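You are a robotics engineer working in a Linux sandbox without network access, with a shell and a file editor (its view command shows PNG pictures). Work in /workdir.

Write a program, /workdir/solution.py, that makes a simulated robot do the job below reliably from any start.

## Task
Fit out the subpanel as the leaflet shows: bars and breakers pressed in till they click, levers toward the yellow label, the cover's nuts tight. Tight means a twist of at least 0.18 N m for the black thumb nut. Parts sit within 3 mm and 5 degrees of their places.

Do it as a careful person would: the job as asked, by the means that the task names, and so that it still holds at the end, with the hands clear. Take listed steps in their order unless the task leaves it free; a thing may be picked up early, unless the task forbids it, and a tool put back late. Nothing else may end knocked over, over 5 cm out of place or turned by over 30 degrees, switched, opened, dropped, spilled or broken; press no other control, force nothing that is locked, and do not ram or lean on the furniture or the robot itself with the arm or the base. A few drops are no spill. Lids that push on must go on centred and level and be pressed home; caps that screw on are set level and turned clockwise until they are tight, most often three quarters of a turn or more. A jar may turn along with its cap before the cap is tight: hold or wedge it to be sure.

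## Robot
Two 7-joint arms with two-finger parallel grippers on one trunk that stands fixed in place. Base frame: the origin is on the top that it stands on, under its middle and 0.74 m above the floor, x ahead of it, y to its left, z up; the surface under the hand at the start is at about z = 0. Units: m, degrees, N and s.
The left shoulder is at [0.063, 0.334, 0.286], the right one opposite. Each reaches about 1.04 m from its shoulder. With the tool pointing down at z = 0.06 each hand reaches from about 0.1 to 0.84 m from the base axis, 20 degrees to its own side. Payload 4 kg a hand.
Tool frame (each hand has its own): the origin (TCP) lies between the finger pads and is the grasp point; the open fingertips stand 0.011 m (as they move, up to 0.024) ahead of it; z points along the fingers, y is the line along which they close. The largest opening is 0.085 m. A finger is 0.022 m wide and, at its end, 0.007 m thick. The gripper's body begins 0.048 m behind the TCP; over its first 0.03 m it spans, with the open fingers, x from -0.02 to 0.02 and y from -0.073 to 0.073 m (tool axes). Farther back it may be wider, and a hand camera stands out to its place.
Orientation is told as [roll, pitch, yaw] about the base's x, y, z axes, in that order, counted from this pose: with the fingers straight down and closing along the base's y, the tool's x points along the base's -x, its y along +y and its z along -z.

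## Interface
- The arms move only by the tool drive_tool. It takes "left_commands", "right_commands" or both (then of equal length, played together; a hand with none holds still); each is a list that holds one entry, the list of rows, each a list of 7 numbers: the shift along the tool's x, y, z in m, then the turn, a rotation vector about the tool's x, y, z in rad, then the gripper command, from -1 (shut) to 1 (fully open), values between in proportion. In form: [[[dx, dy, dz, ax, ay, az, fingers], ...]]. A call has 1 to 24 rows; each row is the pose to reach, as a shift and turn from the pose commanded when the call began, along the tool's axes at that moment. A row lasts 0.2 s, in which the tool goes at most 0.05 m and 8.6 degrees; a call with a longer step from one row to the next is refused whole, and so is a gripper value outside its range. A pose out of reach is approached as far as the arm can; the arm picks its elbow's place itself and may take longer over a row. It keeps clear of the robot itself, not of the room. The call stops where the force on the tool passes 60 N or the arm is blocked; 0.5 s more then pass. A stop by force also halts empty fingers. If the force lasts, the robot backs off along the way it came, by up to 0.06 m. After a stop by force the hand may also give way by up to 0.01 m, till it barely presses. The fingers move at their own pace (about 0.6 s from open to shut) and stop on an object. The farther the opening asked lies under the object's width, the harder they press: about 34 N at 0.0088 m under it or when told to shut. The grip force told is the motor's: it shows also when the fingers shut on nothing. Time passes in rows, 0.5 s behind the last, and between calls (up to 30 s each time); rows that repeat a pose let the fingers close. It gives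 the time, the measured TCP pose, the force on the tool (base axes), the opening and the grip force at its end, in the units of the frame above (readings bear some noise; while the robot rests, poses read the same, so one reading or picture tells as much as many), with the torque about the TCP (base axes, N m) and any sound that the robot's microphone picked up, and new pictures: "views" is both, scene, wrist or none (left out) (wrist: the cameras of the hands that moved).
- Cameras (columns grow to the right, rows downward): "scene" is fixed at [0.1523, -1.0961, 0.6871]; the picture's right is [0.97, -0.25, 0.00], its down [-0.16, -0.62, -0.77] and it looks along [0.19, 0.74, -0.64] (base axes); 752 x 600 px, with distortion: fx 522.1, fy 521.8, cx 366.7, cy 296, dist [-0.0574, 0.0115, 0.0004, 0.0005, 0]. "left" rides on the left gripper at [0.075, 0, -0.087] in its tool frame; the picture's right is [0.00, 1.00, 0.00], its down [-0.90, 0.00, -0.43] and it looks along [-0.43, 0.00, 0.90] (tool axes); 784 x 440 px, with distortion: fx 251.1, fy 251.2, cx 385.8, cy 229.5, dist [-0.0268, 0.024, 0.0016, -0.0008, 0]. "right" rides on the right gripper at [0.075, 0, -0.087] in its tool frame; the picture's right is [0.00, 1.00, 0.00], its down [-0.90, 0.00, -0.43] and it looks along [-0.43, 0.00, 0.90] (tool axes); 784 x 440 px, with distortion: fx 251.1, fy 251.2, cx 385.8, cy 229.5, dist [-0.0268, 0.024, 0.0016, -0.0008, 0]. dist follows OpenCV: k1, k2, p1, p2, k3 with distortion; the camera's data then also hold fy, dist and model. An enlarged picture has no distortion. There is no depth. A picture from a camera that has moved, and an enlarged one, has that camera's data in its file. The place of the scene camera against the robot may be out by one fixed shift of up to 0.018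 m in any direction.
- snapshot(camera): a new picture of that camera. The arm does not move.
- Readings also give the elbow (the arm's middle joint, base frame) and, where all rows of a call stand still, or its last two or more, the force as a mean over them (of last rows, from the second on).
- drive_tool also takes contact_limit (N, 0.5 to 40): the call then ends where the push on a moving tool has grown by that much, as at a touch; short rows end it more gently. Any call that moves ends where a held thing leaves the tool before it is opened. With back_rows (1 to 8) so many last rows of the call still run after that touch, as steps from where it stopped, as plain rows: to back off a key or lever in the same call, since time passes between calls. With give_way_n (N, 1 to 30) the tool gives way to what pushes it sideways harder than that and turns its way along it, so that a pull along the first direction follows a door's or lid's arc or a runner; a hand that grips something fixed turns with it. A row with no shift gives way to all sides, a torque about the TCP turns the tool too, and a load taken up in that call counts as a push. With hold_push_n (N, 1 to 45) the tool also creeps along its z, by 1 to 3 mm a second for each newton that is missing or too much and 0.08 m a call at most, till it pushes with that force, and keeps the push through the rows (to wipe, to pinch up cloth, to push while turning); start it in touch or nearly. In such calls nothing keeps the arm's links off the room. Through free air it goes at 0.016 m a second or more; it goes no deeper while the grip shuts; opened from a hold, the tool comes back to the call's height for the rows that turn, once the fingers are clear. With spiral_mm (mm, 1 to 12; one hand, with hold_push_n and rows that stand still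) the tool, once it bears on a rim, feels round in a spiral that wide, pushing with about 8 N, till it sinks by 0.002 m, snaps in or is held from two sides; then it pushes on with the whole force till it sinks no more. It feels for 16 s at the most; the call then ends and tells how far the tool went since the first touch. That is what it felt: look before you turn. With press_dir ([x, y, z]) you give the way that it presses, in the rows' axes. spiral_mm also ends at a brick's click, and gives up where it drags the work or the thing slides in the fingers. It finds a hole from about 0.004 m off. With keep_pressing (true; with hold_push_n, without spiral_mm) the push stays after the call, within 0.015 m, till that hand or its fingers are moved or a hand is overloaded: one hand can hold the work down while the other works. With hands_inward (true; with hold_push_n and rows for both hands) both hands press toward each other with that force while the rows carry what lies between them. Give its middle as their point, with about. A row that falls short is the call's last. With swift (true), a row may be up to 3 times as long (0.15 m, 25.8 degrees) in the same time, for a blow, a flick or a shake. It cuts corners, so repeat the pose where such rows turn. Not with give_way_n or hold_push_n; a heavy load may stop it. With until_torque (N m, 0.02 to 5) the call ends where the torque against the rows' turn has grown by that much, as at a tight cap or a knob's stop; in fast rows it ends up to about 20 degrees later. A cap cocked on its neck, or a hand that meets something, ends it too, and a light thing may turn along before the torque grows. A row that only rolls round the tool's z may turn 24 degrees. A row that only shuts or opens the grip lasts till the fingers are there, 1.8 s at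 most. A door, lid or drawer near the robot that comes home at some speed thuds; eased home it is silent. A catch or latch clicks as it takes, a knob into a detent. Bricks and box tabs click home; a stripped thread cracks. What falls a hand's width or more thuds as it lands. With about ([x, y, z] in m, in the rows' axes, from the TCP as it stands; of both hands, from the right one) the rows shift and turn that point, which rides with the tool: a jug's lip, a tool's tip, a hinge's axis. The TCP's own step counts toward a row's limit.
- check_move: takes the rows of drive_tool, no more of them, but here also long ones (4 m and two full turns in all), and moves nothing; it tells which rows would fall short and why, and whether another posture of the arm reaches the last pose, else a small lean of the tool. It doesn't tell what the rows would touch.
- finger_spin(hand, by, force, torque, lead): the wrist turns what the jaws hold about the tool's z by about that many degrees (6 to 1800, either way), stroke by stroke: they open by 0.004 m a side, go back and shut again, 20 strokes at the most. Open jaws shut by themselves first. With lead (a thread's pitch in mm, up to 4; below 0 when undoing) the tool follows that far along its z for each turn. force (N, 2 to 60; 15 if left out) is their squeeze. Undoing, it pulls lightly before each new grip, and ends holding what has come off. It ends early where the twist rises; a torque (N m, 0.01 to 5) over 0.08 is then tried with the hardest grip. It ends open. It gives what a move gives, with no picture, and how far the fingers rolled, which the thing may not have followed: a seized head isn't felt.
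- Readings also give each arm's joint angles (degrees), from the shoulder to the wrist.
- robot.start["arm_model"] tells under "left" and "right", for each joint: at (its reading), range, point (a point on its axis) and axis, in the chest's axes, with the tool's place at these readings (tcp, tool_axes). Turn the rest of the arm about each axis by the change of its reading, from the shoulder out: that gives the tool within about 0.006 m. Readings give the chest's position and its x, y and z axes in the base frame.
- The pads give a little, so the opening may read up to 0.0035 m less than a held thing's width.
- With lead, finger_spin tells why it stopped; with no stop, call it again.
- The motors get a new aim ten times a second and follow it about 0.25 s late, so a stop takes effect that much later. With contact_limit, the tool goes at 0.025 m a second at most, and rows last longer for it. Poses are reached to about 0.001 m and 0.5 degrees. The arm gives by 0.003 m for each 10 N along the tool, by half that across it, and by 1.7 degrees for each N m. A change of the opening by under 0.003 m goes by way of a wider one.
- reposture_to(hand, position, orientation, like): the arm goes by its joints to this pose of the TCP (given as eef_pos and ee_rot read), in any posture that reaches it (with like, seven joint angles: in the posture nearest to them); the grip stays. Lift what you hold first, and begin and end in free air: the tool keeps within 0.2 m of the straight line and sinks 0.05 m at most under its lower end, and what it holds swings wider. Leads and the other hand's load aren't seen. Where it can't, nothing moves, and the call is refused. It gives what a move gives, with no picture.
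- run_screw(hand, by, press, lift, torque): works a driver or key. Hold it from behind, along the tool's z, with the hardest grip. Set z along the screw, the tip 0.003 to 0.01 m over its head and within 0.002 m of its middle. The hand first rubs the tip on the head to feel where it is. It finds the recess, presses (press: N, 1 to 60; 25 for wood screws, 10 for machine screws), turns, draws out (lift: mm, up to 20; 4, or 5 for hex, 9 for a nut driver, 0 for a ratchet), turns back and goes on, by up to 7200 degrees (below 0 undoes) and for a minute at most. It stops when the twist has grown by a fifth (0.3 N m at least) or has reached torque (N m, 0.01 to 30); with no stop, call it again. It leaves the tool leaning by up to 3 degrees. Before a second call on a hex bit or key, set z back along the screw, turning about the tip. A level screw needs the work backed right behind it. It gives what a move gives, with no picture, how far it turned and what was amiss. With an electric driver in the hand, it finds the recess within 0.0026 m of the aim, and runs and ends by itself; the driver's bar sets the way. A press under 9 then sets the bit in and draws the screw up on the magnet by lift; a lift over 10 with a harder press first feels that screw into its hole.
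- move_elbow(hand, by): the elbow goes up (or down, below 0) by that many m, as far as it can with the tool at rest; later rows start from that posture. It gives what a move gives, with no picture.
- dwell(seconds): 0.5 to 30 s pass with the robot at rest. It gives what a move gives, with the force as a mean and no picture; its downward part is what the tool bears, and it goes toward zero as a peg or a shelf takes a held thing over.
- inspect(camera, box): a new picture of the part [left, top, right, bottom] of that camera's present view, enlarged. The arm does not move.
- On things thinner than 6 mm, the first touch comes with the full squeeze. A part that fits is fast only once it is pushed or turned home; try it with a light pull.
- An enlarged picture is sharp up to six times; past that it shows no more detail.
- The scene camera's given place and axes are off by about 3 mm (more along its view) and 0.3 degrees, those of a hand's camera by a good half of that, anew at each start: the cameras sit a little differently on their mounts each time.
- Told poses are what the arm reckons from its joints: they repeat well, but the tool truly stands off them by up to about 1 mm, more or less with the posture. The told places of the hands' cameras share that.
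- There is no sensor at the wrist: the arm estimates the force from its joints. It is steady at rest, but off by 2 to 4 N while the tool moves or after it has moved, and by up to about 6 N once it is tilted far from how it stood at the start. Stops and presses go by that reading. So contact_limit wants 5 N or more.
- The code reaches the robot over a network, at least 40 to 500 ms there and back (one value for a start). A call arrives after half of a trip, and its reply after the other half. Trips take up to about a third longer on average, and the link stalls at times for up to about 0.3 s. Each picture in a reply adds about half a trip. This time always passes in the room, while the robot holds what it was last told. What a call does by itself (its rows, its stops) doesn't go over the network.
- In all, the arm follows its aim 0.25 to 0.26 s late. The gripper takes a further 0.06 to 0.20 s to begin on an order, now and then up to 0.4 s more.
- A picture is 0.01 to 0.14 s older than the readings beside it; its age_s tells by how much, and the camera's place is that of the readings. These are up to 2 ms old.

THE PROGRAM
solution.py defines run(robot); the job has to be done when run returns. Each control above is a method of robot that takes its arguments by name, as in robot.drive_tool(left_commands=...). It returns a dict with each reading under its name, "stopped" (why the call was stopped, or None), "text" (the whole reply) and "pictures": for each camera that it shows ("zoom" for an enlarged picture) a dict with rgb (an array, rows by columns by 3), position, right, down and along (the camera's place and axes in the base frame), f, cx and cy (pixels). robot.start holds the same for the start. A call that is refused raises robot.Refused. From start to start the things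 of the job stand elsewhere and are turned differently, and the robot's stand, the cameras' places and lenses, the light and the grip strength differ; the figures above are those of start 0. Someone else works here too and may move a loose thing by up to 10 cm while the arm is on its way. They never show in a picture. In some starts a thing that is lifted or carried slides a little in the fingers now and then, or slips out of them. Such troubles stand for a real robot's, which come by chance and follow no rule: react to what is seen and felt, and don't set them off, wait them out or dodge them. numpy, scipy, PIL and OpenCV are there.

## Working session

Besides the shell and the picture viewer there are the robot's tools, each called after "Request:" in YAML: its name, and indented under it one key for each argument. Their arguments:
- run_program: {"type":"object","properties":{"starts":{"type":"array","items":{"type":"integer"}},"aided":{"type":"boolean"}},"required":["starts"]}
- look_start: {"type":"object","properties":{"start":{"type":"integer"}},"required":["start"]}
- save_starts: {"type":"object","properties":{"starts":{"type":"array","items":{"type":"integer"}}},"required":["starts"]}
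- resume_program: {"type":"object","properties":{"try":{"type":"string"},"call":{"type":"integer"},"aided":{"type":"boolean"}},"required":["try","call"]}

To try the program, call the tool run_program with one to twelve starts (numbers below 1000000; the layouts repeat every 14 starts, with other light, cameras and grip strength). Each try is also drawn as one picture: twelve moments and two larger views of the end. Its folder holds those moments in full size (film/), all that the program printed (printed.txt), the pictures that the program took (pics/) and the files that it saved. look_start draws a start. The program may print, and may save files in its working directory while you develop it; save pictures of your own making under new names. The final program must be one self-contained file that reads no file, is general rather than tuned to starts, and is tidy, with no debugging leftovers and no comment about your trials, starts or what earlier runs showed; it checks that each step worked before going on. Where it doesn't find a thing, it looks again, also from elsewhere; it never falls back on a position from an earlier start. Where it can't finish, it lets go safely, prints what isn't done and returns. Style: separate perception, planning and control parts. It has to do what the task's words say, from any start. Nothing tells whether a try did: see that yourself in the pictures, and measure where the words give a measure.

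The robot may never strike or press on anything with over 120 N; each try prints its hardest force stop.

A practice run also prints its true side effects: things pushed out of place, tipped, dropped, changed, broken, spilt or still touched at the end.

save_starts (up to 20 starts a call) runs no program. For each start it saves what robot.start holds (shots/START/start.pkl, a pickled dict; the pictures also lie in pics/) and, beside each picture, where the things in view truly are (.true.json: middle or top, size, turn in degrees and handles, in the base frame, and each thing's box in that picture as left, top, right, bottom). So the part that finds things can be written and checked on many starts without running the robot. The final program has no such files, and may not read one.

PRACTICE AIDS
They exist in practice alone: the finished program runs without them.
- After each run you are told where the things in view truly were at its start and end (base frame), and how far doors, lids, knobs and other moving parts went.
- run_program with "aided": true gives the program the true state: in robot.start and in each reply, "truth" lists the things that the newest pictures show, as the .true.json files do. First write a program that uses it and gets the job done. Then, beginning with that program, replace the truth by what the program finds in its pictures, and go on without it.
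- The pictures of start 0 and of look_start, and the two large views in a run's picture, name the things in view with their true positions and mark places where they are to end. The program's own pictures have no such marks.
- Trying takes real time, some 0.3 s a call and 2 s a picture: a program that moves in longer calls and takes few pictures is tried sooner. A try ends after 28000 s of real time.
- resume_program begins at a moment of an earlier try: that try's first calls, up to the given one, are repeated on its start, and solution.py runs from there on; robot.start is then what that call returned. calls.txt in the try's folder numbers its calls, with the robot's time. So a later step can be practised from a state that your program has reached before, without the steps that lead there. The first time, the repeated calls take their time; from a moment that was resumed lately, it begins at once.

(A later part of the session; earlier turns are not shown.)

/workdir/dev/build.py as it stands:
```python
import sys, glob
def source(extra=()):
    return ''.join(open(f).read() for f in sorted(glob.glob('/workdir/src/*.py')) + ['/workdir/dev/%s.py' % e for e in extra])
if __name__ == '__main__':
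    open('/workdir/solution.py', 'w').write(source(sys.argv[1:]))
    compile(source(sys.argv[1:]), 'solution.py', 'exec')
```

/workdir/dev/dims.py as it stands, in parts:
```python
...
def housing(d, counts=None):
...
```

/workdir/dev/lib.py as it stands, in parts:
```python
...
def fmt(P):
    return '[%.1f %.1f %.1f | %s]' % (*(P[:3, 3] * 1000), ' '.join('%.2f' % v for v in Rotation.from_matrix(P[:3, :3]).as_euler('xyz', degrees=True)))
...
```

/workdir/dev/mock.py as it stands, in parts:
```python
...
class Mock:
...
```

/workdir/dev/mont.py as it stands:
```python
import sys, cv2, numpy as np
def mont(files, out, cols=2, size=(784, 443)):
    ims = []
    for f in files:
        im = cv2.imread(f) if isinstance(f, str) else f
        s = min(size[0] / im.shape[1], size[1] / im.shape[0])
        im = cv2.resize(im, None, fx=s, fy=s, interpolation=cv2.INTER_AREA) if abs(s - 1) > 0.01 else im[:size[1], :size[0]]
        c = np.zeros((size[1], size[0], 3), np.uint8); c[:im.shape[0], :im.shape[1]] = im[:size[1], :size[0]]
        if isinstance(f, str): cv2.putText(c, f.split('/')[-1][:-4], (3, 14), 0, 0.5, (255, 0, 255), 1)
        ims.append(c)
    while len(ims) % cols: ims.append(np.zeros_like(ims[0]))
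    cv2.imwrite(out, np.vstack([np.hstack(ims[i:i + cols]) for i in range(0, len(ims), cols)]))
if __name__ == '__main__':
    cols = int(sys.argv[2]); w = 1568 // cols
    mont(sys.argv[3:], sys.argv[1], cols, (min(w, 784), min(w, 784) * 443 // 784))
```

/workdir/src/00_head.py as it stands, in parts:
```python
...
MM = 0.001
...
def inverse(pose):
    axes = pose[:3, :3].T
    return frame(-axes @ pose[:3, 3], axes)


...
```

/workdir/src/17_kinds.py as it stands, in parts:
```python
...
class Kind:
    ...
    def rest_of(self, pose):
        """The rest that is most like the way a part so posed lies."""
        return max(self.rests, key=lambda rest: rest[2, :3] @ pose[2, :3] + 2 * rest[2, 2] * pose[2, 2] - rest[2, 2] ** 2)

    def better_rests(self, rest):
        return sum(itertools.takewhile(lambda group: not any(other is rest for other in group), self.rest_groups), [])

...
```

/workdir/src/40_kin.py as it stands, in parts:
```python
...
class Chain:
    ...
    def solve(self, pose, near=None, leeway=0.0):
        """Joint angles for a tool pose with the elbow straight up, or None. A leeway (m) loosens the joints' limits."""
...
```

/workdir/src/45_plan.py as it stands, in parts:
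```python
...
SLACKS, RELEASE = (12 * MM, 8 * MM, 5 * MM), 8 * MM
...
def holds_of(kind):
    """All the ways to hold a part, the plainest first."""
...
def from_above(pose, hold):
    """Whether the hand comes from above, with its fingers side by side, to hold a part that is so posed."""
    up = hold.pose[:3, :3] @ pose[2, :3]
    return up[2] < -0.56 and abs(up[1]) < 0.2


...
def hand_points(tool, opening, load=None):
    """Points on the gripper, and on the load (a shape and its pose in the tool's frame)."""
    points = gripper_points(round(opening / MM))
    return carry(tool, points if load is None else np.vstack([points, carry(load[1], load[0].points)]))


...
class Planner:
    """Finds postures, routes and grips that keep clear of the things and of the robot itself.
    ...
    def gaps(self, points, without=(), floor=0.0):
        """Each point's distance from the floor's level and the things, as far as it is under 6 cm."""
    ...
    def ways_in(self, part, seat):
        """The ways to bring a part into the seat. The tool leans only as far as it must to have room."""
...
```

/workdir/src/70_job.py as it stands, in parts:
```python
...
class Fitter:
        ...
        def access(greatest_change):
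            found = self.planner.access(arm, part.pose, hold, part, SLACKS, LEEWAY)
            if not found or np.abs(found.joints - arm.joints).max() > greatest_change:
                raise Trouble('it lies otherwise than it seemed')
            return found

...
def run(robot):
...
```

```bash
cd /workdir/dev; cat mock.py | head -220; (N=2 OMP_NUM_THREADS=1 python3 -W ignore mock.py 0.1 2 2>&1 | grep -v "'seat'" | head -30)
```

```text
import sys; sys.path.insert(0, '/workdir/dev')
from lib import *
LEAF = {0:(0.672,-0.202,-86),1:(0.681,0.111,-90),2:(0.674,0.192,-86),3:(0.59,0.168,-89),4:(0.639,-0.199,-92),5:(0.628,0.198,-88),6:(0.689,0.152,-91),7:(0.659,0.124,-82),8:(0.682,0.103,-92),9:(0.681,0.172,-92),10:(0.666,-0.181,-92),11:(0.673,0.124,-86),12:(0.675,0.117,-90),13:(0.649,0.04,-88)}
SPAN = {0:(-0.87,0.38),10:(-0.87,0.38),4:(-0.81,0.44),3:(-0.41,0.84),5:(-0.41,0.84),13:(-0.56,0.68)}
class Refused(Exception): pass
class Mock:
    Refused = Refused
    def __init__(self, i, seed=0, trouble=0.0):
        self.rng = np.random.default_rng(seed); self.trouble = trouble
        self.start = start(i); self.t = 0; self.n = 0; self.pics = 0; self.heard = None; self.issues = []
        self.housing, self.parts = true_things(i)
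        if i == 5: self.parts.append(Thing(GROMMET.shape, standing(0.093, 0.249, 0, 30), GROMMET))
        if i == 10 and sum(p.kind is NUT for p in self.parts) < 2: self.parts.append(Thing(NUT.shape, standing(0.155, 0.088, 0, 0), NUT))
        x, y, yaw = LEAF[i]; p = leaflet_pose(0, 0, yaw); m = carry(p, LEAFLET.middle)
        self.leaflet = Thing(LEAFLET, leaflet_pose(x - m[0], y - m[1], yaw)); self.span = SPAN.get(i, (-0.46, 0.78))
        self.label = Thing(Shape([box('yellow', 100, (-97.4, -97.1), (33, 61))]), self.housing.pose)
        cover = [p for p in self.parts if p.kind is COVER][0]
        self.tray = Thing(Shape([box('board', 330, 250, (-4, -0.2))]), cover.pose.copy())
        self.chain = {s: Chain(self.start, s) for s in ('left', 'right')}
        self.q = {s: np.radians(self.start[s + '_joint angles']) for s in self.chain}
        self.tool = {s: self.chain[s].forward(self.q[s])[0] for s in self.chain}
        self.w = {s: FULL_OPENING for s in self.chain}; self.held = {s: None for s in self.chain}
        self.err = {s: self.rng.normal(size=6) * spreads(1.8, 1.8, 2.5, .2, .2, .2) for s in self.chain}
        self.seated = []; self.done = {}
    def note(self, s):
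        if s not in self.issues: self.issues.append(s); print('   !! t=%.0f' % self.t, s)
    def reply(self, stopped=None, **extra):
        r = dict(stopped=stopped, time_s=self.t, text='', **extra); self.n += 1
        if self.heard: r['heard'] = self.heard; self.heard = None
        for s, T in self.tool.items():
            r.update({s + '_eef_pos': T[:3, 3].round(4).tolist(), s + '_ee_rot': Rotation.from_matrix(T[:3, :3] @ TOOL_DOWN).as_euler('xyz', degrees=True).round(1).tolist(),
                      s + '_gripper_width': self.w[s], s + '_joint angles': np.degrees(self.q[s]).tolist(), s + '_force': [0, 0, 0], s + '_ft_torque': [0, 0, 0], s + '_finger_force': 0})
        return r
    def things(self): return [self.housing, self.leaflet, self.tray, Thing(MAST_FOOT, np.eye(4)), *self.parts]
    def seat_of(self, part):
        for k, o in STEPS:
            d = inverse(self.housing.pose @ frame(np.array(o) * MM)) @ part.pose
            if k is part.kind and np.linalg.norm(d[:2, 3]) < 1.2 * MM and tilt_of(d) < 3 and min(yaw_gap(yaw_of(d), t) for t in k.turns) < (16 if k is NUT else 1.5): return d
    def touch(self, s):
        pts = hand_points(self.tool[s], self.w[s]); h = self.held[s]
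        def hit(pts, skip, depth):
            if pts[:, 2].min() < -depth: return 'table'
            for t in self.things():
                if t in skip or np.linalg.norm(t.middle - self.tool[s][:3, 3]) > t.shape.radius + 0.25: continue
                loc = carry(inverse(t.pose), pts); loc = loc[(np.abs(loc - t.shape.middle) < t.shape.size / 2).all(1)]
                if len(loc) and t.shape.gap(loc).min() < -depth: return t.kind.name if t.kind else 'housing' if t is self.housing else 'leaflet/tray'
        r = hit(pts, [h[0]] if h else [], 0.8 * MM)
        if r: return 'hand on ' + r
        if h:
            d = self.seat_of(h[0])
            if d is not None:
                if d[2, 3] < h[0].kind.thread + 1 * MM and h[0].kind.clicks and h[0] not in self.seated: self.heard = 'snap'; self.seated.append(h[0])
                return 'seat' if d[2, 3] < h[0].kind.thread else None
            r = hit(carry(h[0].pose, h[0].shape.points), [h[0]], 0.3 * MM)
            return r and 'part on ' + r
    def put(self, s, T):
        self.tool[s] = T
        if self.held[s]: self.held[s][0].pose = T @ self.held[s][1]
    def drop(self, s):
        part = self.held[s][0]; self.held[s] = None
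        if self.seat_of(part) is not None and self.seat_of(part)[2, 3] < 8 * MM: self.done[part] = self.t; return
        low = part.level
        if low > 0.008 or min(abs(tilt_of(part.pose) - tilt_of(r)) for r in part.kind.rests) > 8:
            self.note('dropped %s from %.3f' % (part.kind.name, low))
            for k in range(500):
                part.pose = standing(*(part.middle[:2] * (k == 0) + (k > 0) * self.tool[s][:2, 3] + self.rng.normal(size=2) * (0.02 + k * 0.0005)), 0, self.rng.uniform(0, 360)) @ (part.kind.rests[self.rng.integers(len(part.kind.rests))] if part.kind.lead_in != 5 * MM else part.kind.rests[self.rng.choice([0, 3, 3])])
                pts = carry(part.pose, part.shape.points)
                if 0.18 < part.middle[0] < 0.5 and all(t is part or t.shape.gap(carry(inverse(t.pose), pts)).min() > 0.01 for t in self.things()): break
            print('      lies at', fmt(part.pose))
    def fingers(self, s, w):
        if self.held[s]:
            if w > self.w[s] + 1 * MM: self.drop(s)
            else: return
        if w < self.w[s]:
            T = self.tool[s]
            for p in self.parts:
                g = np.stack(np.meshgrid(np.arange(-11, 11.1, 2), np.arange(-43, 43, 0.25), np.arange(-12, 0.1, 2), indexing='ij'), -1).reshape(-1, 3) * MM
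                if np.linalg.norm(p.middle - T[:3, 3]) > 0.1: continue
                g = g[np.abs(g[:, 1]) < self.w[s] / 2] + [0, 0, fingertip(min(self.w[s], 0.05)) - 0.7 * MM]
                y = g[p.shape.gap(carry(inverse(p.pose) @ T, g)) < 0, 1]
                if len(y) and y.max() - y.min() > w:
                    hold = shift(y=-(y.max() + y.min()) / 2) @ inverse(T) @ p.pose
                    self.held[s] = (p, inverse(T) @ p.pose if p in self.done else hold); self.w[s] = y.max() - y.min(); self.put(s, T); return
        self.w[s] = w
    def drive_tool(self, views, left_commands=None, right_commands=None, contact_limit=None, until_torque=None):
        s = 'left' if left_commands else 'right'; rows = (left_commands or right_commands)[0]; assert 1 <= len(rows) <= 24
        T0 = self.tool[s]; self.t += 0.8
        for r in rows:
            self.fingers(s, (r[6] + 1) / 2 * FULL_OPENING)
            T = T0 @ frame(r[:3], rotation(r[3:6])); A = self.tool[s]; D = inverse(A) @ T
            roll = distance(A, T) < 1e-5 and tilt_of(D) < 0.01
            if distance(A, T) > 0.05 or angle_between(A, T) > (24 if roll else 8.6): raise Refused('step too long %s' % fmt(D))
            self.t += max(0.2, distance(A, T) / 0.025 if contact_limit else 0)
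            if self.held[s] and self.held[s][0] in self.done and self.held[s][0].kind is NUT:
                nut = self.held[s][0]; d = self.seat_of(nut); deg = -yaw_of(T @ inverse(A))
                off = np.linalg.norm((T @ self.held[s][1] - nut.pose)[:2, 3])
                if d is None or off > 0.0015: self.note('stroke off centre %.1f' % (off / MM))
                if d is not None and d[2, 3] < 0 and deg > 1: self.w[s] = 0.026 + 0.001 * self.rng.random(); deg = 0
                nut.pose = shift(z=-deg / 360 * MM) @ nut.pose @ turn('z', -deg); self.tool[s] = T; self.held[s] = nut, inverse(T) @ nut.pose
            else:
              for u in np.linspace(0, 1, 2 + int(distance(A, T) / (0.0005 if contact_limit and distance(A, T) < 0.002 else 0.003)))[1:]:
                B = self.tool[s]; self.put(s, blend(A, T, u)); c = self.touch(s) if self.tool[s][2, 3] <= B[2, 3] + 1e-5 and distance(A, T) > 1e-5 else None
                if c:
                    if c not in ('seat', 'part on table') or not contact_limit: self.note('%s (limit %s)' % (c, contact_limit))
                    self.put(s, B); return self.reply('force')
            q = self.chain[s].solve(T, self.q[s], 0.02)
            if q is None: self.note('no ik in drive')
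            else: self.q[s] = q
        return self.reply()
    def finger_spin(self, hand, by, force, torque, lead):
        self.t += 6; self.w[hand] = 0.04
        nut = min(self.parts, key=lambda p: np.linalg.norm(p.middle - self.tool[hand][:3, 3])); d = self.seat_of(nut)
        return self.reply('the twist rose to the torque asked for' if d is not None and d[2, 3] < 0 else None)
    def reposture_to(self, hand, position, orientation, like):
        a, b = self.q[hand], np.radians(like); self.t += travel([a, b]); slip = self.held[hand] and self.rng.random() < self.trouble and self.held[hand][0].kind is not COVER
        if self.held[hand] and self.rng.random() < self.trouble:
            p, h = self.held[hand]; tw = self.rng.normal(size=6) * spreads(2, 0, 2, 0, 3, 0); self.held[hand] = p, frame(tw[:3], rotation(tw[3:])) @ h; self.note('slid %s' % fmt(frame(tw[:3], rotation(tw[3:]))))
        for u in np.linspace(0, 1, 8):
            self.q[hand] = a + u * (b - a); self.put(hand, self.chain[hand].forward(self.q[hand])[0])
            c = self.touch(hand)
            if c: self.note('reposture: ' + c)
            if slip and u > 0.1: self.drop(hand); self.w[hand] = 0; return self.reply('it left the tool')
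        if not self.held[hand] and self.tool[hand][2, 3] < 0.2 and self.rng.random() < self.trouble:
            p = min(self.parts, key=lambda p: np.linalg.norm(p.middle - self.tool[hand][:3, 3]))
            old = p.pose
            for k in range(30 if p not in self.done and p.kind is not COVER else 0):
                p.pose = shift(*self.rng.uniform(-0.07, 0.07, 2)) @ old @ turn('z', self.rng.uniform(-40, 40) * (tilt_of(old) < 5)); pts = carry(p.pose, p.shape.points)
                if p.middle[0] > 0.14 and all(t is p or t.shape.gap(carry(inverse(t.pose), pts)).min() > 0.012 for t in self.things()): self.note('moved %s to %s' % (p.kind.name, fmt(p.pose))); break
                p.pose = old
        return self.reply()
    def inspect(self, camera, box):
        self.pics += 1; self.t += 0.15
        z = 784 / (box[2] - box[0]); f = 251.1 * z; c = (np.array([385.8, 229.5]) - box[:2]) * z
        told = self.tool[camera] @ CAMERA_ON_TOOL; cam = nudged(told, self.err[camera], told)
        u, v = np.meshgrid(np.arange(784), np.arange(440)); rays = unit(np.stack([(u - c[0]) / f, (v - c[1]) / f, 1 + 0 * u], -1).reshape(-1, 3)) @ cam[:3, :3].T
        bodies = [(t.shape, t.pose) for t in self.things() + [self.label]] + [(gripper_shape(round(self.w[camera] / MM), camera=False), self.tool[camera])]
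        eye = cam[:3, 3]
        def mat(r): return np.concatenate([cast(bodies, eye, r[k:k + 20000])[1] for k in range(0, len(r), 20000)])
        R = rays.reshape(440, 784, 3); m = mat(R[1::3, 1::3].reshape(-1, 3)).reshape(147, 261).astype(np.uint8)
        edge = cv2.morphologyEx(m, cv2.MORPH_GRADIENT, np.ones((3, 3), np.uint8)) > 0
        up = lambda a: np.pad(a.repeat(3, 0).repeat(3, 1), ((0, 0), (0, 1)), 'edge')[:440]
        m, edge = up(m), up(edge); m[edge] = mat(R[edge])
        im = PALETTE[m.ravel()]; g = eye + rays * (eye[2] / np.maximum(-rays[:, 2], 1e-3))[:, None]
        im[(m.ravel() == TABLE) & ((g[:, 1] < self.span[0]) | (g[:, 1] > self.span[1]) | (g[:, 0] > 0.75))] = (90, 70, 55)
        im = cv2.GaussianBlur(im.reshape(440, 784, 3), (0, 0), 0.8) + self.rng.normal(size=(440, 784, 1)) * 2
        self.last = np.clip(im, 0, 255).astype(np.uint8)
        return self.reply(pictures={'zoom': dict(rgb=self.last, position=told[:3, 3], right=told[:3, 0], down=told[:3, 1], along=told[:3, 2], f=f, cx=c[0], cy=c[1])})
if __name__ == '__main__':
    import os
    if os.environ.get('REC'):
        import lib; d = '/workdir/runs/mock' + os.environ['REC']; os.makedirs(d, exist_ok=True); os.chdir(d); exec(open('/workdir/dev/rec.py').read(), lib.__dict__)
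    if os.environ.get('N'):
        _s0 = Fitter.do_step
        def _s(self):
            if len(STEPS) - len(self.steps) >= int(os.environ['N']): raise Trouble('enough')
            _s0(self)
        Fitter.do_step = _s
    _tr = Planner.transfer
    def tr(self, kind, seat):
        t0 = time.time(); t = _tr(self, kind, seat)
        print('  %4.0f' % m.t, kind.name, t and (t.arm.side, 'seat' if t.place is None else 'relay ' + fmt(t.place), 'hold %.0f cost %.0f' % (t.hold.cost, t.cost)), '%.1fs' % (time.time() - t0), flush=True)
        return t
    Planner.transfer = tr
    for a in sys.argv[2:]:
        t0 = time.time(); print('layout', a, flush=True); m = Mock(int(a) % 14, int(a), float(sys.argv[1])); run(m)
        print('== layout', a, 'done', len(m.done), 'sim %.0f calls %d pics %d real %.0f' % (m.t, m.n, m.pics, time.time() - t0), m.issues, flush=True)
layout 2
   !! t=90 dropped green bar from 0.131
      lies at [259.7 429.4 7.0 | 90.00 0.00 120.66]
green bar: it slipped out of the fingers
    93 green bar None 1.2s
green bar: none is in sight and within reach
    95 green bar None 1.1s
green bar: none is in sight and within reach
    96 green bar None 1.1s
green bar: none is in sight and within reach
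    98 green bar None 1.0s
green bar: none is in sight and within reach
    99 green bar None 1.1s
green bar: none is in sight and within reach
   100 green bar None 1.1s
green bar: none is in sight and within reach
   101 green bar None 1.1s
green bar: none is in sight and within reach
   102 green bar None 1.2s
green bar: none is in sight and within reach
   103 green bar None 1.1s
green bar: none is in sight and within reach
   104 green bar None 1.0s
green bar: none is in sight and within reach
   106 green bar None 1.0s
green bar: none is in sight and within reach
   107 green bar None 1.1s
green bar: none is in sight and within reach
   108 green bar None 1.1s
green bar: none is in sight and within reach
```

```bash
cd /workdir/dev; cat lib.py | head -60; cat > v20.py <<'E'
import sys; sys.argv=['x']
from mock import *
m = Mock(2, 2, 0.1)
_tr = Planner.transfer
def tr(self, kind, seat):
    t = _tr(self, kind, seat)
    if t is None:
        parts = [p for p in self.table.parts if p.kind is kind]
        print([ (fmt(p.pose), p.score) for p in parts])
        import pickle
        part = parts[0]
        ways = self.ways_in(part, seat); print('ways', len(ways))
        lying = part.kind.rest_of(part.pose)
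        for rest in [*part.kind.better_rests(lying), lying]:
            picks = self.picks(part, part.pose, rest, 3)
            print(fmt(rest), [(p.arm.side, p.cost, p.hold.lean) for p in picks])
        print([(p.kind.name, fmt(p.pose)) for p in self.table.parts], fmt(self.table.housing.pose))
        for hold in holds_of(kind):
            if from_above(part.pose, hold):
                for arm in self.arms:
                    tool = part.pose @ inverse(hold.pose)
                    q = arm.chain.solve(tool)
                    if q is not None:
                        print(arm.side, hold.lean, hold.width, fmt(tool), 'gap %.1f' % (self.gaps(hand_points(tool, hold.width + 0.008), [part], 0).min()/MM), self.access(arm, part.pose, hold, part, SLACKS) is not None)
        raise SystemExit
    return t
Planner.transfer = tr
run(m)
E
OMP_NUM_THREADS=1 python3 -W ignore v20.py | head -150
```

```text
import sys, pickle, glob, json, time
sys.path.insert(0, '/workdir/dev')
from build import source
from mont import mont
exec(compile(source(), 'solution', 'exec'))
def loadp(f, fix=None):
    d = pickle.load(open(f, 'rb'))
    d['rgb'] = cv2.imdecode(d['jpg'], 1)[..., ::-1].copy()
    p = Picture(d, d['fix'] if fix is None else fix, d['tool'], d['width'])
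    p.tool = d['tool']; p.side = d['side']; p.width = d['width']; p.name = f
    return p
def rundir(key): return sorted(glob.glob('/workdir/runs/*%s' % key))[-1] if not key[0].isdigit() else sorted(glob.glob('/workdir/runs/%s*' % key))[-1]
def P(key, n, fix=None): return loadp('%s/p%03d.pkl' % (rundir(key), n), fix)
def draw(pic, bodies=(), gamma=1.0, hand=False):
    im = (255 * (pic.rgb[..., ::-1] / 255.) ** gamma).astype(np.uint8).copy()
    for i, (shape, pose) in enumerate(bodies):
        o = Outline(pic, shape, pose, [b for j, b in enumerate(bodies) if j != i])
        for p in o.pixels: cv2.circle(im, tuple(np.round(p * 8).astype(int)), 8, (0, 255, 0), -1, cv2.LINE_AA, 3)
    if hand:
        u, v = np.meshgrid(np.arange(0, 784, 2), np.arange(0, im.shape[0], 2))
        m = np.isfinite(cast(pic.hand, pic.eye, pic.rays(np.stack([u, v], -1).reshape(-1, 2)))[0]).reshape(u.shape).astype(np.uint8)
        for c in cv2.findContours(m, cv2.RETR_LIST, cv2.CHAIN_APPROX_NONE)[0]: cv2.polylines(im, [c * 2], True, (255, 0, 255))
    cv2.putText(im, pic.name.split('/')[-1][:-4], (3, 14), 0, 0.5, (255, 0, 255), 1)
    return im
def fmt(P):
    return '[%.1f %.1f %.1f | %s]' % (*(P[:3, 3] * 1000), ' '.join('%.2f' % v for v in Rotation.from_matrix(P[:3, :3]).as_euler('xyz', degrees=True)))
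def truth(i):
    seen = {}
    for c in ['scene', 'left', 'right']:
        for t in json.load(open(f'/workdir/shots/{i % 14}/pics/000_{c}.true.json'))['things']:
            if 'size' in t: seen[(t['name'], tuple(t['centre']))] = t
    return list(seen.values())
def start(i): return pickle.load(open(f'/workdir/shots/{i % 14}/start.pkl', 'rb'))
def down(x, y, z, yaw): return standing(x, y, z, yaw) @ frame(axes=TOOL_DOWN)
def survey_pics(i, n=6): return [P(('014' if i < 7 else '015') + '_start%d' % (28 + i), k) for k in range(1, n + 1)]
NAMES = {'green double breaker': DOUBLE, 'red breaker': RED, 'yellow breaker': YELLOW, 'blue breaker': BLUE, 'white neutral bar': NEUTRAL_BAR,
         'green ground bar': GROUND_BAR, 'cable grommet': GROMMET, 'black thumb nut': NUT, 'subpanel cover': COVER}
EXTRA = {10: [('black thumb nut', (0.155, 0.088, 0.011), 174)]}
def true_things(i):
    parts, housing = [], None
    for t in truth(i):
        x, y, z = t['centre']
        if t['name'] == 'subpanel housing': housing = Thing(HOUSING, standing(x, y, 0, t['yaw']))
        if t['name'] in NAMES:
            k = NAMES[t['name']]
            pose = standing(x, y, 0.004 if z - t['size'][2] / 2 > 0.0025 else 0, t['yaw'])
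            if t.get('tilt', 0) > 30: pose = standing(x, y, 0.004 if t['tilt'] < 60 else 0, t['yaw'] - 90 if t['tilt'] > 60 else 19) @ k.rests[1 if t['tilt'] < 60 else 2]
            th = Thing(k.shape, pose, k); th.tilt = t.get('tilt', 0)
            if not any(distance(th.pose, o.pose) < 0.002 and o.kind is k for o in parts): parts.append(th)
    return housing, parts
   !! t=90 dropped green bar from 0.131
      lies at [259.7 429.4 7.0 | 90.00 0.00 120.66]
green bar: it slipped out of the fingers
[('[259.8 429.3 6.9 | 90.01 0.00 120.63]', 0.880585099993739)]
ways 8
[0.0 0.0 0.0 | 0.00 0.00 0.00] []
[-12.0 0.0 55.0 | -0.00 90.00 0.00] []
[12.0 0.0 55.0 | 0.00 -90.00 0.00] []
[0.0 12.0 7.0 | 90.00 0.00 0.00] []
[('cover', '[387.8 -264.5 4.1 | -0.05 -0.05 5.88]'), ('green breaker', '[149.2 418.9 1.5 | -0.04 -0.03 169.25]'), ('blue breaker', '[471.7 414.1 2.7 | -0.01 0.01 -90.34]'), ('blue breaker', '[172.7 542.7 1.6 | 0.01 0.00 47.42]'), ('red breaker', '[242.9 684.8 1.0 | 0.00 0.03 -5.02]'), ('red breaker', '[338.9 425.9 2.5 | -0.01 -0.00 -176.92]'), ('yellow breaker', '[472.1 466.0 2.0 | -0.02 0.02 -90.09]'), ('yellow breaker', '[452.9 562.2 1.9 | -0.02 0.00 -121.03]'), ('grommet', '[157.0 660.1 1.5 | 0.00 -0.00 56.66]'), ('grommet', '[337.6 516.6 2.0 | 0.00 0.00 42.74]'), ('thumb nut', '[386.8 415.2 2.0 | -0.00 0.00 14.60]'), ('thumb nut', '[394.0 347.2 14.8 | 0.00 90.00 -105.97]'), ('white bar', '[439.7 -11.4 -2.4 | -0.01 -0.08 159.19]'), ('green bar', '[259.8 429.3 6.9 | 90.01 0.00 120.63]')] [347.0 179.0 -0.5 | -0.00 -0.00 -170.00]
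right 127.5 0.024 [294.0 395.2 19.8 | -179.98 -52.50 120.62] gap -12.3 False
left 127.5 0.024 [294.0 395.2 19.8 | 179.98 52.50 -59.38] gap -12.3 False
right 127.5 0.024 [294.0 395.2 19.8 | 179.98 52.50 -59.38] gap -12.3 False
left 127.5 0.024 [276.9 424.1 19.8 | -179.98 52.50 120.65] gap -10.8 False
right 127.5 0.024 [263.4 446.8 19.8 | -179.98 -52.50 120.62] gap -9.8 False
left 127.5 0.024 [263.4 446.8 19.8 | 179.98 52.50 -59.38] gap -9.8 False
right 127.5 0.024 [263.4 446.8 19.8 | 179.98 52.50 -59.38] gap -9.8 False
left 127.5 0.024 [246.3 475.7 19.8 | -179.98 52.50 120.65] gap -7.9 False
right 135.0 0.024 [293.0 396.7 21.9 | -179.99 -45.00 120.63] gap -13.3 False
left 135.0 0.024 [293.0 396.7 21.9 | 179.99 45.00 -59.37] gap -13.3 False
right 135.0 0.024 [293.0 396.7 21.9 | 179.99 45.00 -59.37] gap -13.3 False
left 135.0 0.024 [277.8 422.5 21.9 | -179.99 45.00 120.64] gap -9.5 False
right 135.0 0.024 [262.5 448.4 21.9 | -179.99 -45.00 120.63] gap -8.3 False
left 135.0 0.024 [262.5 448.4 21.9 | 179.99 45.00 -59.37] gap -8.3 False
right 135.0 0.024 [262.5 448.4 21.9 | 179.99 45.00 -59.37] gap -8.3 False
left 135.0 0.024 [247.2 474.1 21.9 | -179.99 45.00 120.64] gap -2.7 False
right 127.5 0.024 [295.0 393.5 21.3 | -179.98 -52.50 120.62] gap -11.4 False
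left 127.5 0.024 [295.0 393.5 21.3 | 179.98 52.50 -59.38] gap -11.4 False
right 127.5 0.024 [295.0 393.5 21.3 | 179.98 52.50 -59.38] gap -11.4 False
left 127.5 0.024 [275.9 425.8 21.3 | -179.98 52.50 120.65] gap -9.3 False
right 127.5 0.024 [264.4 445.1 21.3 | -179.98 -52.50 120.62] gap -10.1 False
left 127.5 0.024 [264.4 445.1 21.3 | 179.98 52.50 -59.38] gap -10.1 False
right 127.5 0.024 [264.4 445.1 21.3 | 179.98 52.50 -59.38] gap -10.1 False
left 127.5 0.024 [245.3 477.4 21.3 | -179.98 52.50 120.65] gap -6.4 False
right 135.0 0.024 [293.9 395.2 23.7 | -179.99 -45.00 120.63] gap -11.5 False
left 135.0 0.024 [293.9 395.2 23.7 | 179.99 45.00 -59.37] gap -11.5 False
right 135.0 0.024 [293.9 395.2 23.7 | 179.99 45.00 -59.37] gap -11.5 False
left 135.0 0.024 [276.9 424.0 23.7 | -179.99 45.00 120.64] gap -10.4 False
right 135.0 0.024 [263.4 446.9 23.7 | -179.99 -45.00 120.63] gap -9.9 False
left 135.0 0.024 [263.4 446.9 23.7 | 179.99 45.00 -59.37] gap -9.9 False
right 135.0 0.024 [263.4 446.9 23.7 | 179.99 45.00 -59.37] gap -9.9 False
left 135.0 0.024 [246.3 475.6 23.7 | -179.99 45.00 120.64] gap -0.8 False
right 127.5 0.024 [296.0 391.8 22.9 | -179.98 -52.50 120.62] gap -10.4 False
left 127.5 0.024 [296.0 391.8 22.9 | 179.98 52.50 -59.38] gap -10.4 False
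right 127.5 0.024 [296.0 391.8 22.9 | 179.98 52.50 -59.38] gap -10.4 False
left 127.5 0.024 [274.8 427.5 22.9 | -179.98 52.50 120.65] gap -7.8 False
right 127.5 0.024 [265.4 443.4 22.9 | -179.98 -52.50 120.62] gap -8.8 False
left 127.5 0.024 [265.4 443.4 22.9 | 179.98 52.50 -59.38] gap -8.8 False
right 127.5 0.024 [265.4 443.4 22.9 | 179.98 52.50 -59.38] gap -8.8 False
left 127.5 0.024 [244.3 479.1 22.9 | -179.98 52.50 120.65] gap -6.2 False
right 135.0 0.024 [294.8 393.7 25.4 | -179.99 -45.00 120.63] gap -9.7 False
left 135.0 0.024 [294.8 393.7 25.4 | 179.99 45.00 -59.37] gap -9.7 False
right 135.0 0.024 [294.8 393.7 25.4 | 179.99 45.00 -59.37] gap -9.7 False
left 135.0 0.024 [276.0 425.5 25.4 | -179.99 45.00 120.64] gap -9.9 False
right 135.0 0.024 [264.3 445.3 25.4 | -179.99 -45.00 120.63] gap -8.1 False
left 135.0 0.024 [264.3 445.3 25.4 | 179.99 45.00 -59.37] gap -8.1 False
right 135.0 0.024 [264.3 445.3 25.4 | 179.99 45.00 -59.37] gap -8.1 False
left 135.0 0.024 [245.4 477.2 25.4 | -179.99 45.00 120.64] gap -0.3 False
right 127.5 0.024 [297.0 390.1 24.4 | -179.98 -52.50 120.62] gap -9.5 False
left 127.5 0.024 [297.0 390.1 24.4 | 179.98 52.50 -59.38] gap -9.5 False
right 127.5 0.024 [297.0 390.1 24.4 | 179.98 52.50 -59.38] gap -9.5 False
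left 127.5 0.024 [273.8 429.2 24.4 | -179.98 52.50 120.65] gap -8.0 False
right 127.5 0.024 [266.4 441.7 24.4 | -179.98 -52.50 120.62] gap -10.3 False
left 127.5 0.024 [266.4 441.7 24.4 | 179.98 52.50 -59.38] gap -10.3 False
right 127.5 0.024 [266.4 441.7 24.4 | 179.98 52.50 -59.38] gap -10.3 False
left 127.5 0.024 [243.3 480.8 24.4 | -179.98 52.50 120.65] gap -6.5 False
right 135.0 0.024 [295.7 392.2 27.2 | -179.99 -45.00 120.63] gap -9.6 False
left 135.0 0.024 [295.7 392.2 27.2 | 179.99 45.00 -59.37] gap -9.6 False
right 135.0 0.024 [295.7 392.2 27.2 | 179.99 45.00 -59.37] gap -9.6 False
left 135.0 0.024 [275.1 427.0 27.2 | -179.99 45.00 120.64] gap -9.7 False
right 135.0 0.024 [265.2 443.8 27.2 | -179.99 -45.00 120.63] gap -8.4 False
left 135.0 0.024 [265.2 443.8 27.2 | 179.99 45.00 -59.37] gap -8.4 False
right 135.0 0.024 [265.2 443.8 27.2 | 179.99 45.00 -59.37] gap -8.4 False
left 135.0 0.024 [244.5 478.7 27.2 | -179.99 45.00 120.64] gap 0.2 False
```

```bash
cd /workdir; ls runs | head -120 | tr '\n' ' '; echo; grep -l "slipped" runs/*/printed.txt | xargs -I{} sh -c 'echo {}; grep "slipped" {}'; cat dev/resume.py; cat dev/rec.py; ls dev
```

```text
002_start3 003_start3 004_start3 005_start3 006_start14 006_start16 006_start21 007_start3 008_start3 009_start3 010_start3 011_start3 012_start3 013_start3 014_start28 014_start29 014_start30 014_start31 014_start32 014_start33 014_start34 015_start35 015_start36 015_start37 015_start38 015_start39 015_start40 015_start41 016_start3 017_start3 018_start3 019_start3 020_start4 021_start4 022_start49 023_start44 023_start46 023_start48 023_start54 023_start55 024_start56 024_start58 024_start59 024_start60 024_start62 024_start63 024_start68 025_start56 025_start59 026_start58 027_start58 028_start56 028_start60 029_start71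 029_start72 029_start74 029_start75 029_start76 029_start77 029_start78 030_start73 030_start79 030_start80 030_start81 030_start82 030_start83 030_start84 030_start86 mocka mockb mockc 
runs/029_start78/printed.txt
blue breaker: it slipped out of the fingers
runs/030_start73/printed.txt
blue breaker: it slipped out of the fingers
red breaker: it slipped out of the fingers
thumb nut: it slipped out of the fingers
# usage: python3 resume.py STATEFILE  -> writes dev/xs.py, which defines restore(robot) -> Fitter
import sys, base64, pickle, zlib
d = pickle.load(open(sys.argv[1], 'rb'))
d['room'] = d['room'].astype('float32')
blob = base64.b64encode(zlib.compress(pickle.dumps(d))).decode()
open('/workdir/dev/xs.py', 'w').write('''

import base64, zlib, pickle
_S = pickle.loads(zlib.decompress(base64.b64decode(%r)))
def restore(robot):
    class R:
        Refused = robot.Refused
        def __getattr__(self, n): return getattr(robot, n)
    r = R(); r.start = dict(_S['start']); r.start['pictures'] = {s: dict(f=251.1, cx=385.8, cy=229.5, rgb=np.zeros((440, 784, 3), np.uint8)) for s in ('left', 'right')}
    f = Fitter(r); t = f.table
    f.link.readings.update({k: v for k, v in robot.start.items() if k not in ('arm_model', 'pictures')})
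    f.link.call('dwell', seconds=0.5)
    for a, (fix, cal) in zip(f.arms, _S['fix']):
        a.aim, a.camera_fix[:], a.calibrated = a.pose, fix, cal
        a.opening = a.width
    t.housing = Thing(HOUSING, _S['housing']); t.leaflet = Thing(LEAFLET, _S['leaflet']); t.span = _S['span']; t.room = _S['room'].astype(float)
    t.parts = [Thing(KINDS[k].shape, p, KINDS[k]) for k, p in _S['parts']]
    for kind, o in STEPS[:_S['done']]: t.housing.shape = t.housing.shape.joined(kind.shape, np.array(o) * MM)
    f.steps = list(STEPS[_S['done']:]); f.label_known = _S['label']; f.placed = _S['placed']
    f.arm = f.arms[_S['arm'] == 'right']
    if _S['hold']: f.hold = Hold(*_S['hold']); f.taken = f.hold.pose
    if _S['held']: f.held = Thing(KINDS[_S['held'][0]].shape, _S['held'][1], KINDS[_S['held'][0]]); f.arm.opening = 0
    _n[0] = _S['n']
    return f
''' % blob)


import pickle, time
_n = [0]
_calls = [0]
_link = [None]
def fmt(P):
    return '[%.1f %.1f %.1f | %s]' % (*(P[:3, 3] * 1000), ' '.join('%.1f' % v for v in Rotation.from_matrix(P[:3, :3]).as_euler('xyz', degrees=True)))
def log(*a):
    print('%4.0f c%d' % (_link[0].readings['time_s'] if _link[0] else 0, _calls[0]), *a, flush=True)
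_pic0 = Arm.picture
def _picture(self, corner, size):
    p = _pic0(self, corner, size)
    _n[0] += 1
    p.number = _n[0]
    with open('p%03d.pkl' % _n[0], 'wb') as f:
        pickle.dump(dict(jpg=cv2.imencode('.webp', p.rgb[..., ::-1], [cv2.IMWRITE_WEBP_QUALITY, 96])[1], position=p.told[:3, 3], right=p.told[:3, 0], down=p.told[:3, 1], along=p.told[:3, 2], f=p.focal[0], cx=p.centre[0], cy=p.centre[1], fix=p.fix.copy(), tool=p.tool, width=self.width, side=self.side, time=self.link.readings['time_s'], state=_state()), f)
    return p
Arm.picture = _picture
_fitter = [None]
KINDS = dict(RED=RED, YELLOW=YELLOW, BLUE=BLUE, DOUBLE=DOUBLE, GROUND_BAR=GROUND_BAR, NEUTRAL_BAR=NEUTRAL_BAR, GROMMET=GROMMET, NUT=NUT, COVER=COVER)
def _kn(k): return [n for n, v in KINDS.items() if v is k][0]
def _state():
    f = _fitter[0]; t = f.table
    return dict(housing=t.housing and t.housing.pose.copy(), leaflet=t.leaflet.pose.copy(), parts=[(_kn(p.kind), p.pose.copy()) for p in t.parts], done=len(STEPS) - len(f.steps),
                held=f.held and (_kn(f.held.kind), f.held.pose.copy()), hold=f.hold and tuple(f.hold), span=t.span, label=f.label_known, placed=f.placed,
                fix=[(a.camera_fix.copy(), a.calibrated) for a in f.arms], arm=f.arm.side)
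_init0 = Fitter.__init__
def _init(self, robot):
    _init0(self, robot); _fitter[0] = self; _link[0] = self.link
Fitter.__init__ = _init
_call0 = Link.call
def _call(self, control, **a):
    try:
        r = _call0(self, control, **a)
    except Trouble as t:
        log('    REFUSED', t, a.get('like', ''), self.readings.get(a.get('hand', '') + '_joint angles')); raise
    _calls[0] += 1
    if r.get('stopped') or r.get('heard'):
        s = a.get('hand') or ('left' if 'left_commands' in a else 'right')
        log('    ', control, a.get('contact_limit', ''), 'stopped:', str(r.get('stopped'))[:70], '| heard:', r.get('heard'), '| F', r.get(s + '_force'), 'z %.1f' % (r[s + '_eef_pos'][2] / MM), 'w %.1f' % (r[s + '_gripper_width'] / MM), r.get('fingers rolled', ''))
    return r
Link.call = _call
def _wrap(owner, name, say):
    f0 = globals()[name] if owner is None else getattr(owner, name)
    def f(*a, **k):
        t0 = time.process_time()
        r = f0(*a, **k)
        s = say(r, *a, **k)
        if s: log(s, '(%.1fs)' % (time.process_time() - t0) if time.process_time() - t0 > 1 else '')
        return r
    if owner is None: globals()[name] = f
    else: setattr(owner, name, f)
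_wrap(None, 'find_housing', lambda r, *a: 'housing %s %.2f' % (fmt(r.pose), r.score))
_wrap(None, 'find_leaflet', lambda r, *a: 'leaflet %s %.2f' % (fmt(r.pose), r.score))
_wrap(None, 'find_parts', lambda r, pics, *a: 'find p%d ' % pics[-1].number + ''.join('\n        %s %s %.2f' % (t.kind.name, fmt(t.pose), t.score) for t in r))
_wrap(None, 'calibrate', lambda r, pics, *a: 'calib p%d %s %.2f fix %s %s' % (pics[-1].number, fmt(r.pose), r.score, (pics[0].fix[:3] / MM).round(1), np.degrees(pics[0].fix[3:]).round(2)))
_wrap(None, 'label_evidence', lambda r, *a: 'label %.2f' % r)
_wrap(None, 'refit_housing', lambda r, p, h, *a: '   housing p%d %s %.2f' % (p.number, fmt(inverse(h.pose) @ r.pose), r.score))
_wrap(None, 'refit_resting', lambda r, p, part, *a: '   resting p%d %s d %s %.2f' % (p.number, fmt(r.pose), fmt(inverse(part.pose) @ r.pose), r.score))
_wrap(None, 'refit_closer', lambda r, e, p, part, *a: '   closer p%d %s d %s %.2f' % (p.number, fmt(r.pose), fmt(inverse(part.pose) @ r.pose), r.score))
_wrap(None, 'refit_held', lambda r, p, shape, taken, hold, *a: '   held p%d %s %.2f' % (p.number, fmt(r.pose @ inverse(taken)), r.score))
_wrap(Planner, 'transfer', lambda t, self, kind, seat: '== %s %s' % (kind.name, t and (t.arm.side, fmt(t.part.pose), 'seat' if t.place is None else 'relay ' + fmt(t.place), 'hold %.0f cost %.0f' % (t.hold.cost, t.cost))))
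_wrap(Fitter, 'press', lambda r, self, seat: '   press %s at %s' % (r, fmt(inverse(self.table.housing.pose @ seat) @ self.arm.pose @ self.hold.pose)))
_wrap(Fitter, 'pick', lambda r, self, part, hold: '   picked w %.1f (%.1f) off %s' % (self.arm.width / MM, hold.width / MM, fmt(self.hold.pose @ inverse(hold.pose))))
_wrap(Fitter, 'seen_in_seat', lambda r, self, *a: '   in seat p%d %s' % (_n[0], fmt(r)))
_wrap(Fitter, 'look_at_seat', lambda r, self, *a: '   seat look p%d %.2f' % (_n[0], r.score))
_wrap(Planner, 'strokes', lambda s, self, *a: 'strokes %s' % (s and (s.arm.side, s.hold.lean, s.first, s.arc, round(s.cost)),))
_wrap(Arm, 'stroke', lambda r, self, poses, sq, n: '   stroke %s %d %s F%s T%s w%.1f g%.0f' % (r, n, fmt(self.pose), self.reading('force'), self.reading('ft_torque'), self.width / MM, self.reading('finger_force')))
_adv0 = Fitter.advance
def _advance(self, *a):
    with open('state%04d.pkl' % _calls[0], 'wb') as f: pickle.dump(dict(_state(), room=self.table.room, n=_n[0], start={k: v for k, v in self.link.robot.start.items() if k != 'pictures'}), f)
    return _adv0(self, *a)
Fitter.advance = _advance
base.py
build.py
crops.py
dims.py
dims2.py
dims3.py
dims4.py
dims5.py
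ed.py
held.py
held2.py
held3.py
held4.py
lib.py
mock.py
mont.py
rec.py
resume.py
t_find.py
t_plan.py
tf.sh
tri.py
v1.py
v10.py
v11.py
v12.py
v13.py
v14.py
v15.py
v16.py
v17.py
v2.py
v20.py
v3.py
v4.py
v5.py
v6.py
v7.py
v8.py
v9.py
x1.py
x10.py
x11.py
x12.py
x13.py
x14.py
x2.py
x3.py
x4.py
x5.py
x6.py
x7.py
x8.py
x9.py
x_survey.py
xn.py
xp.py
xs.py
```

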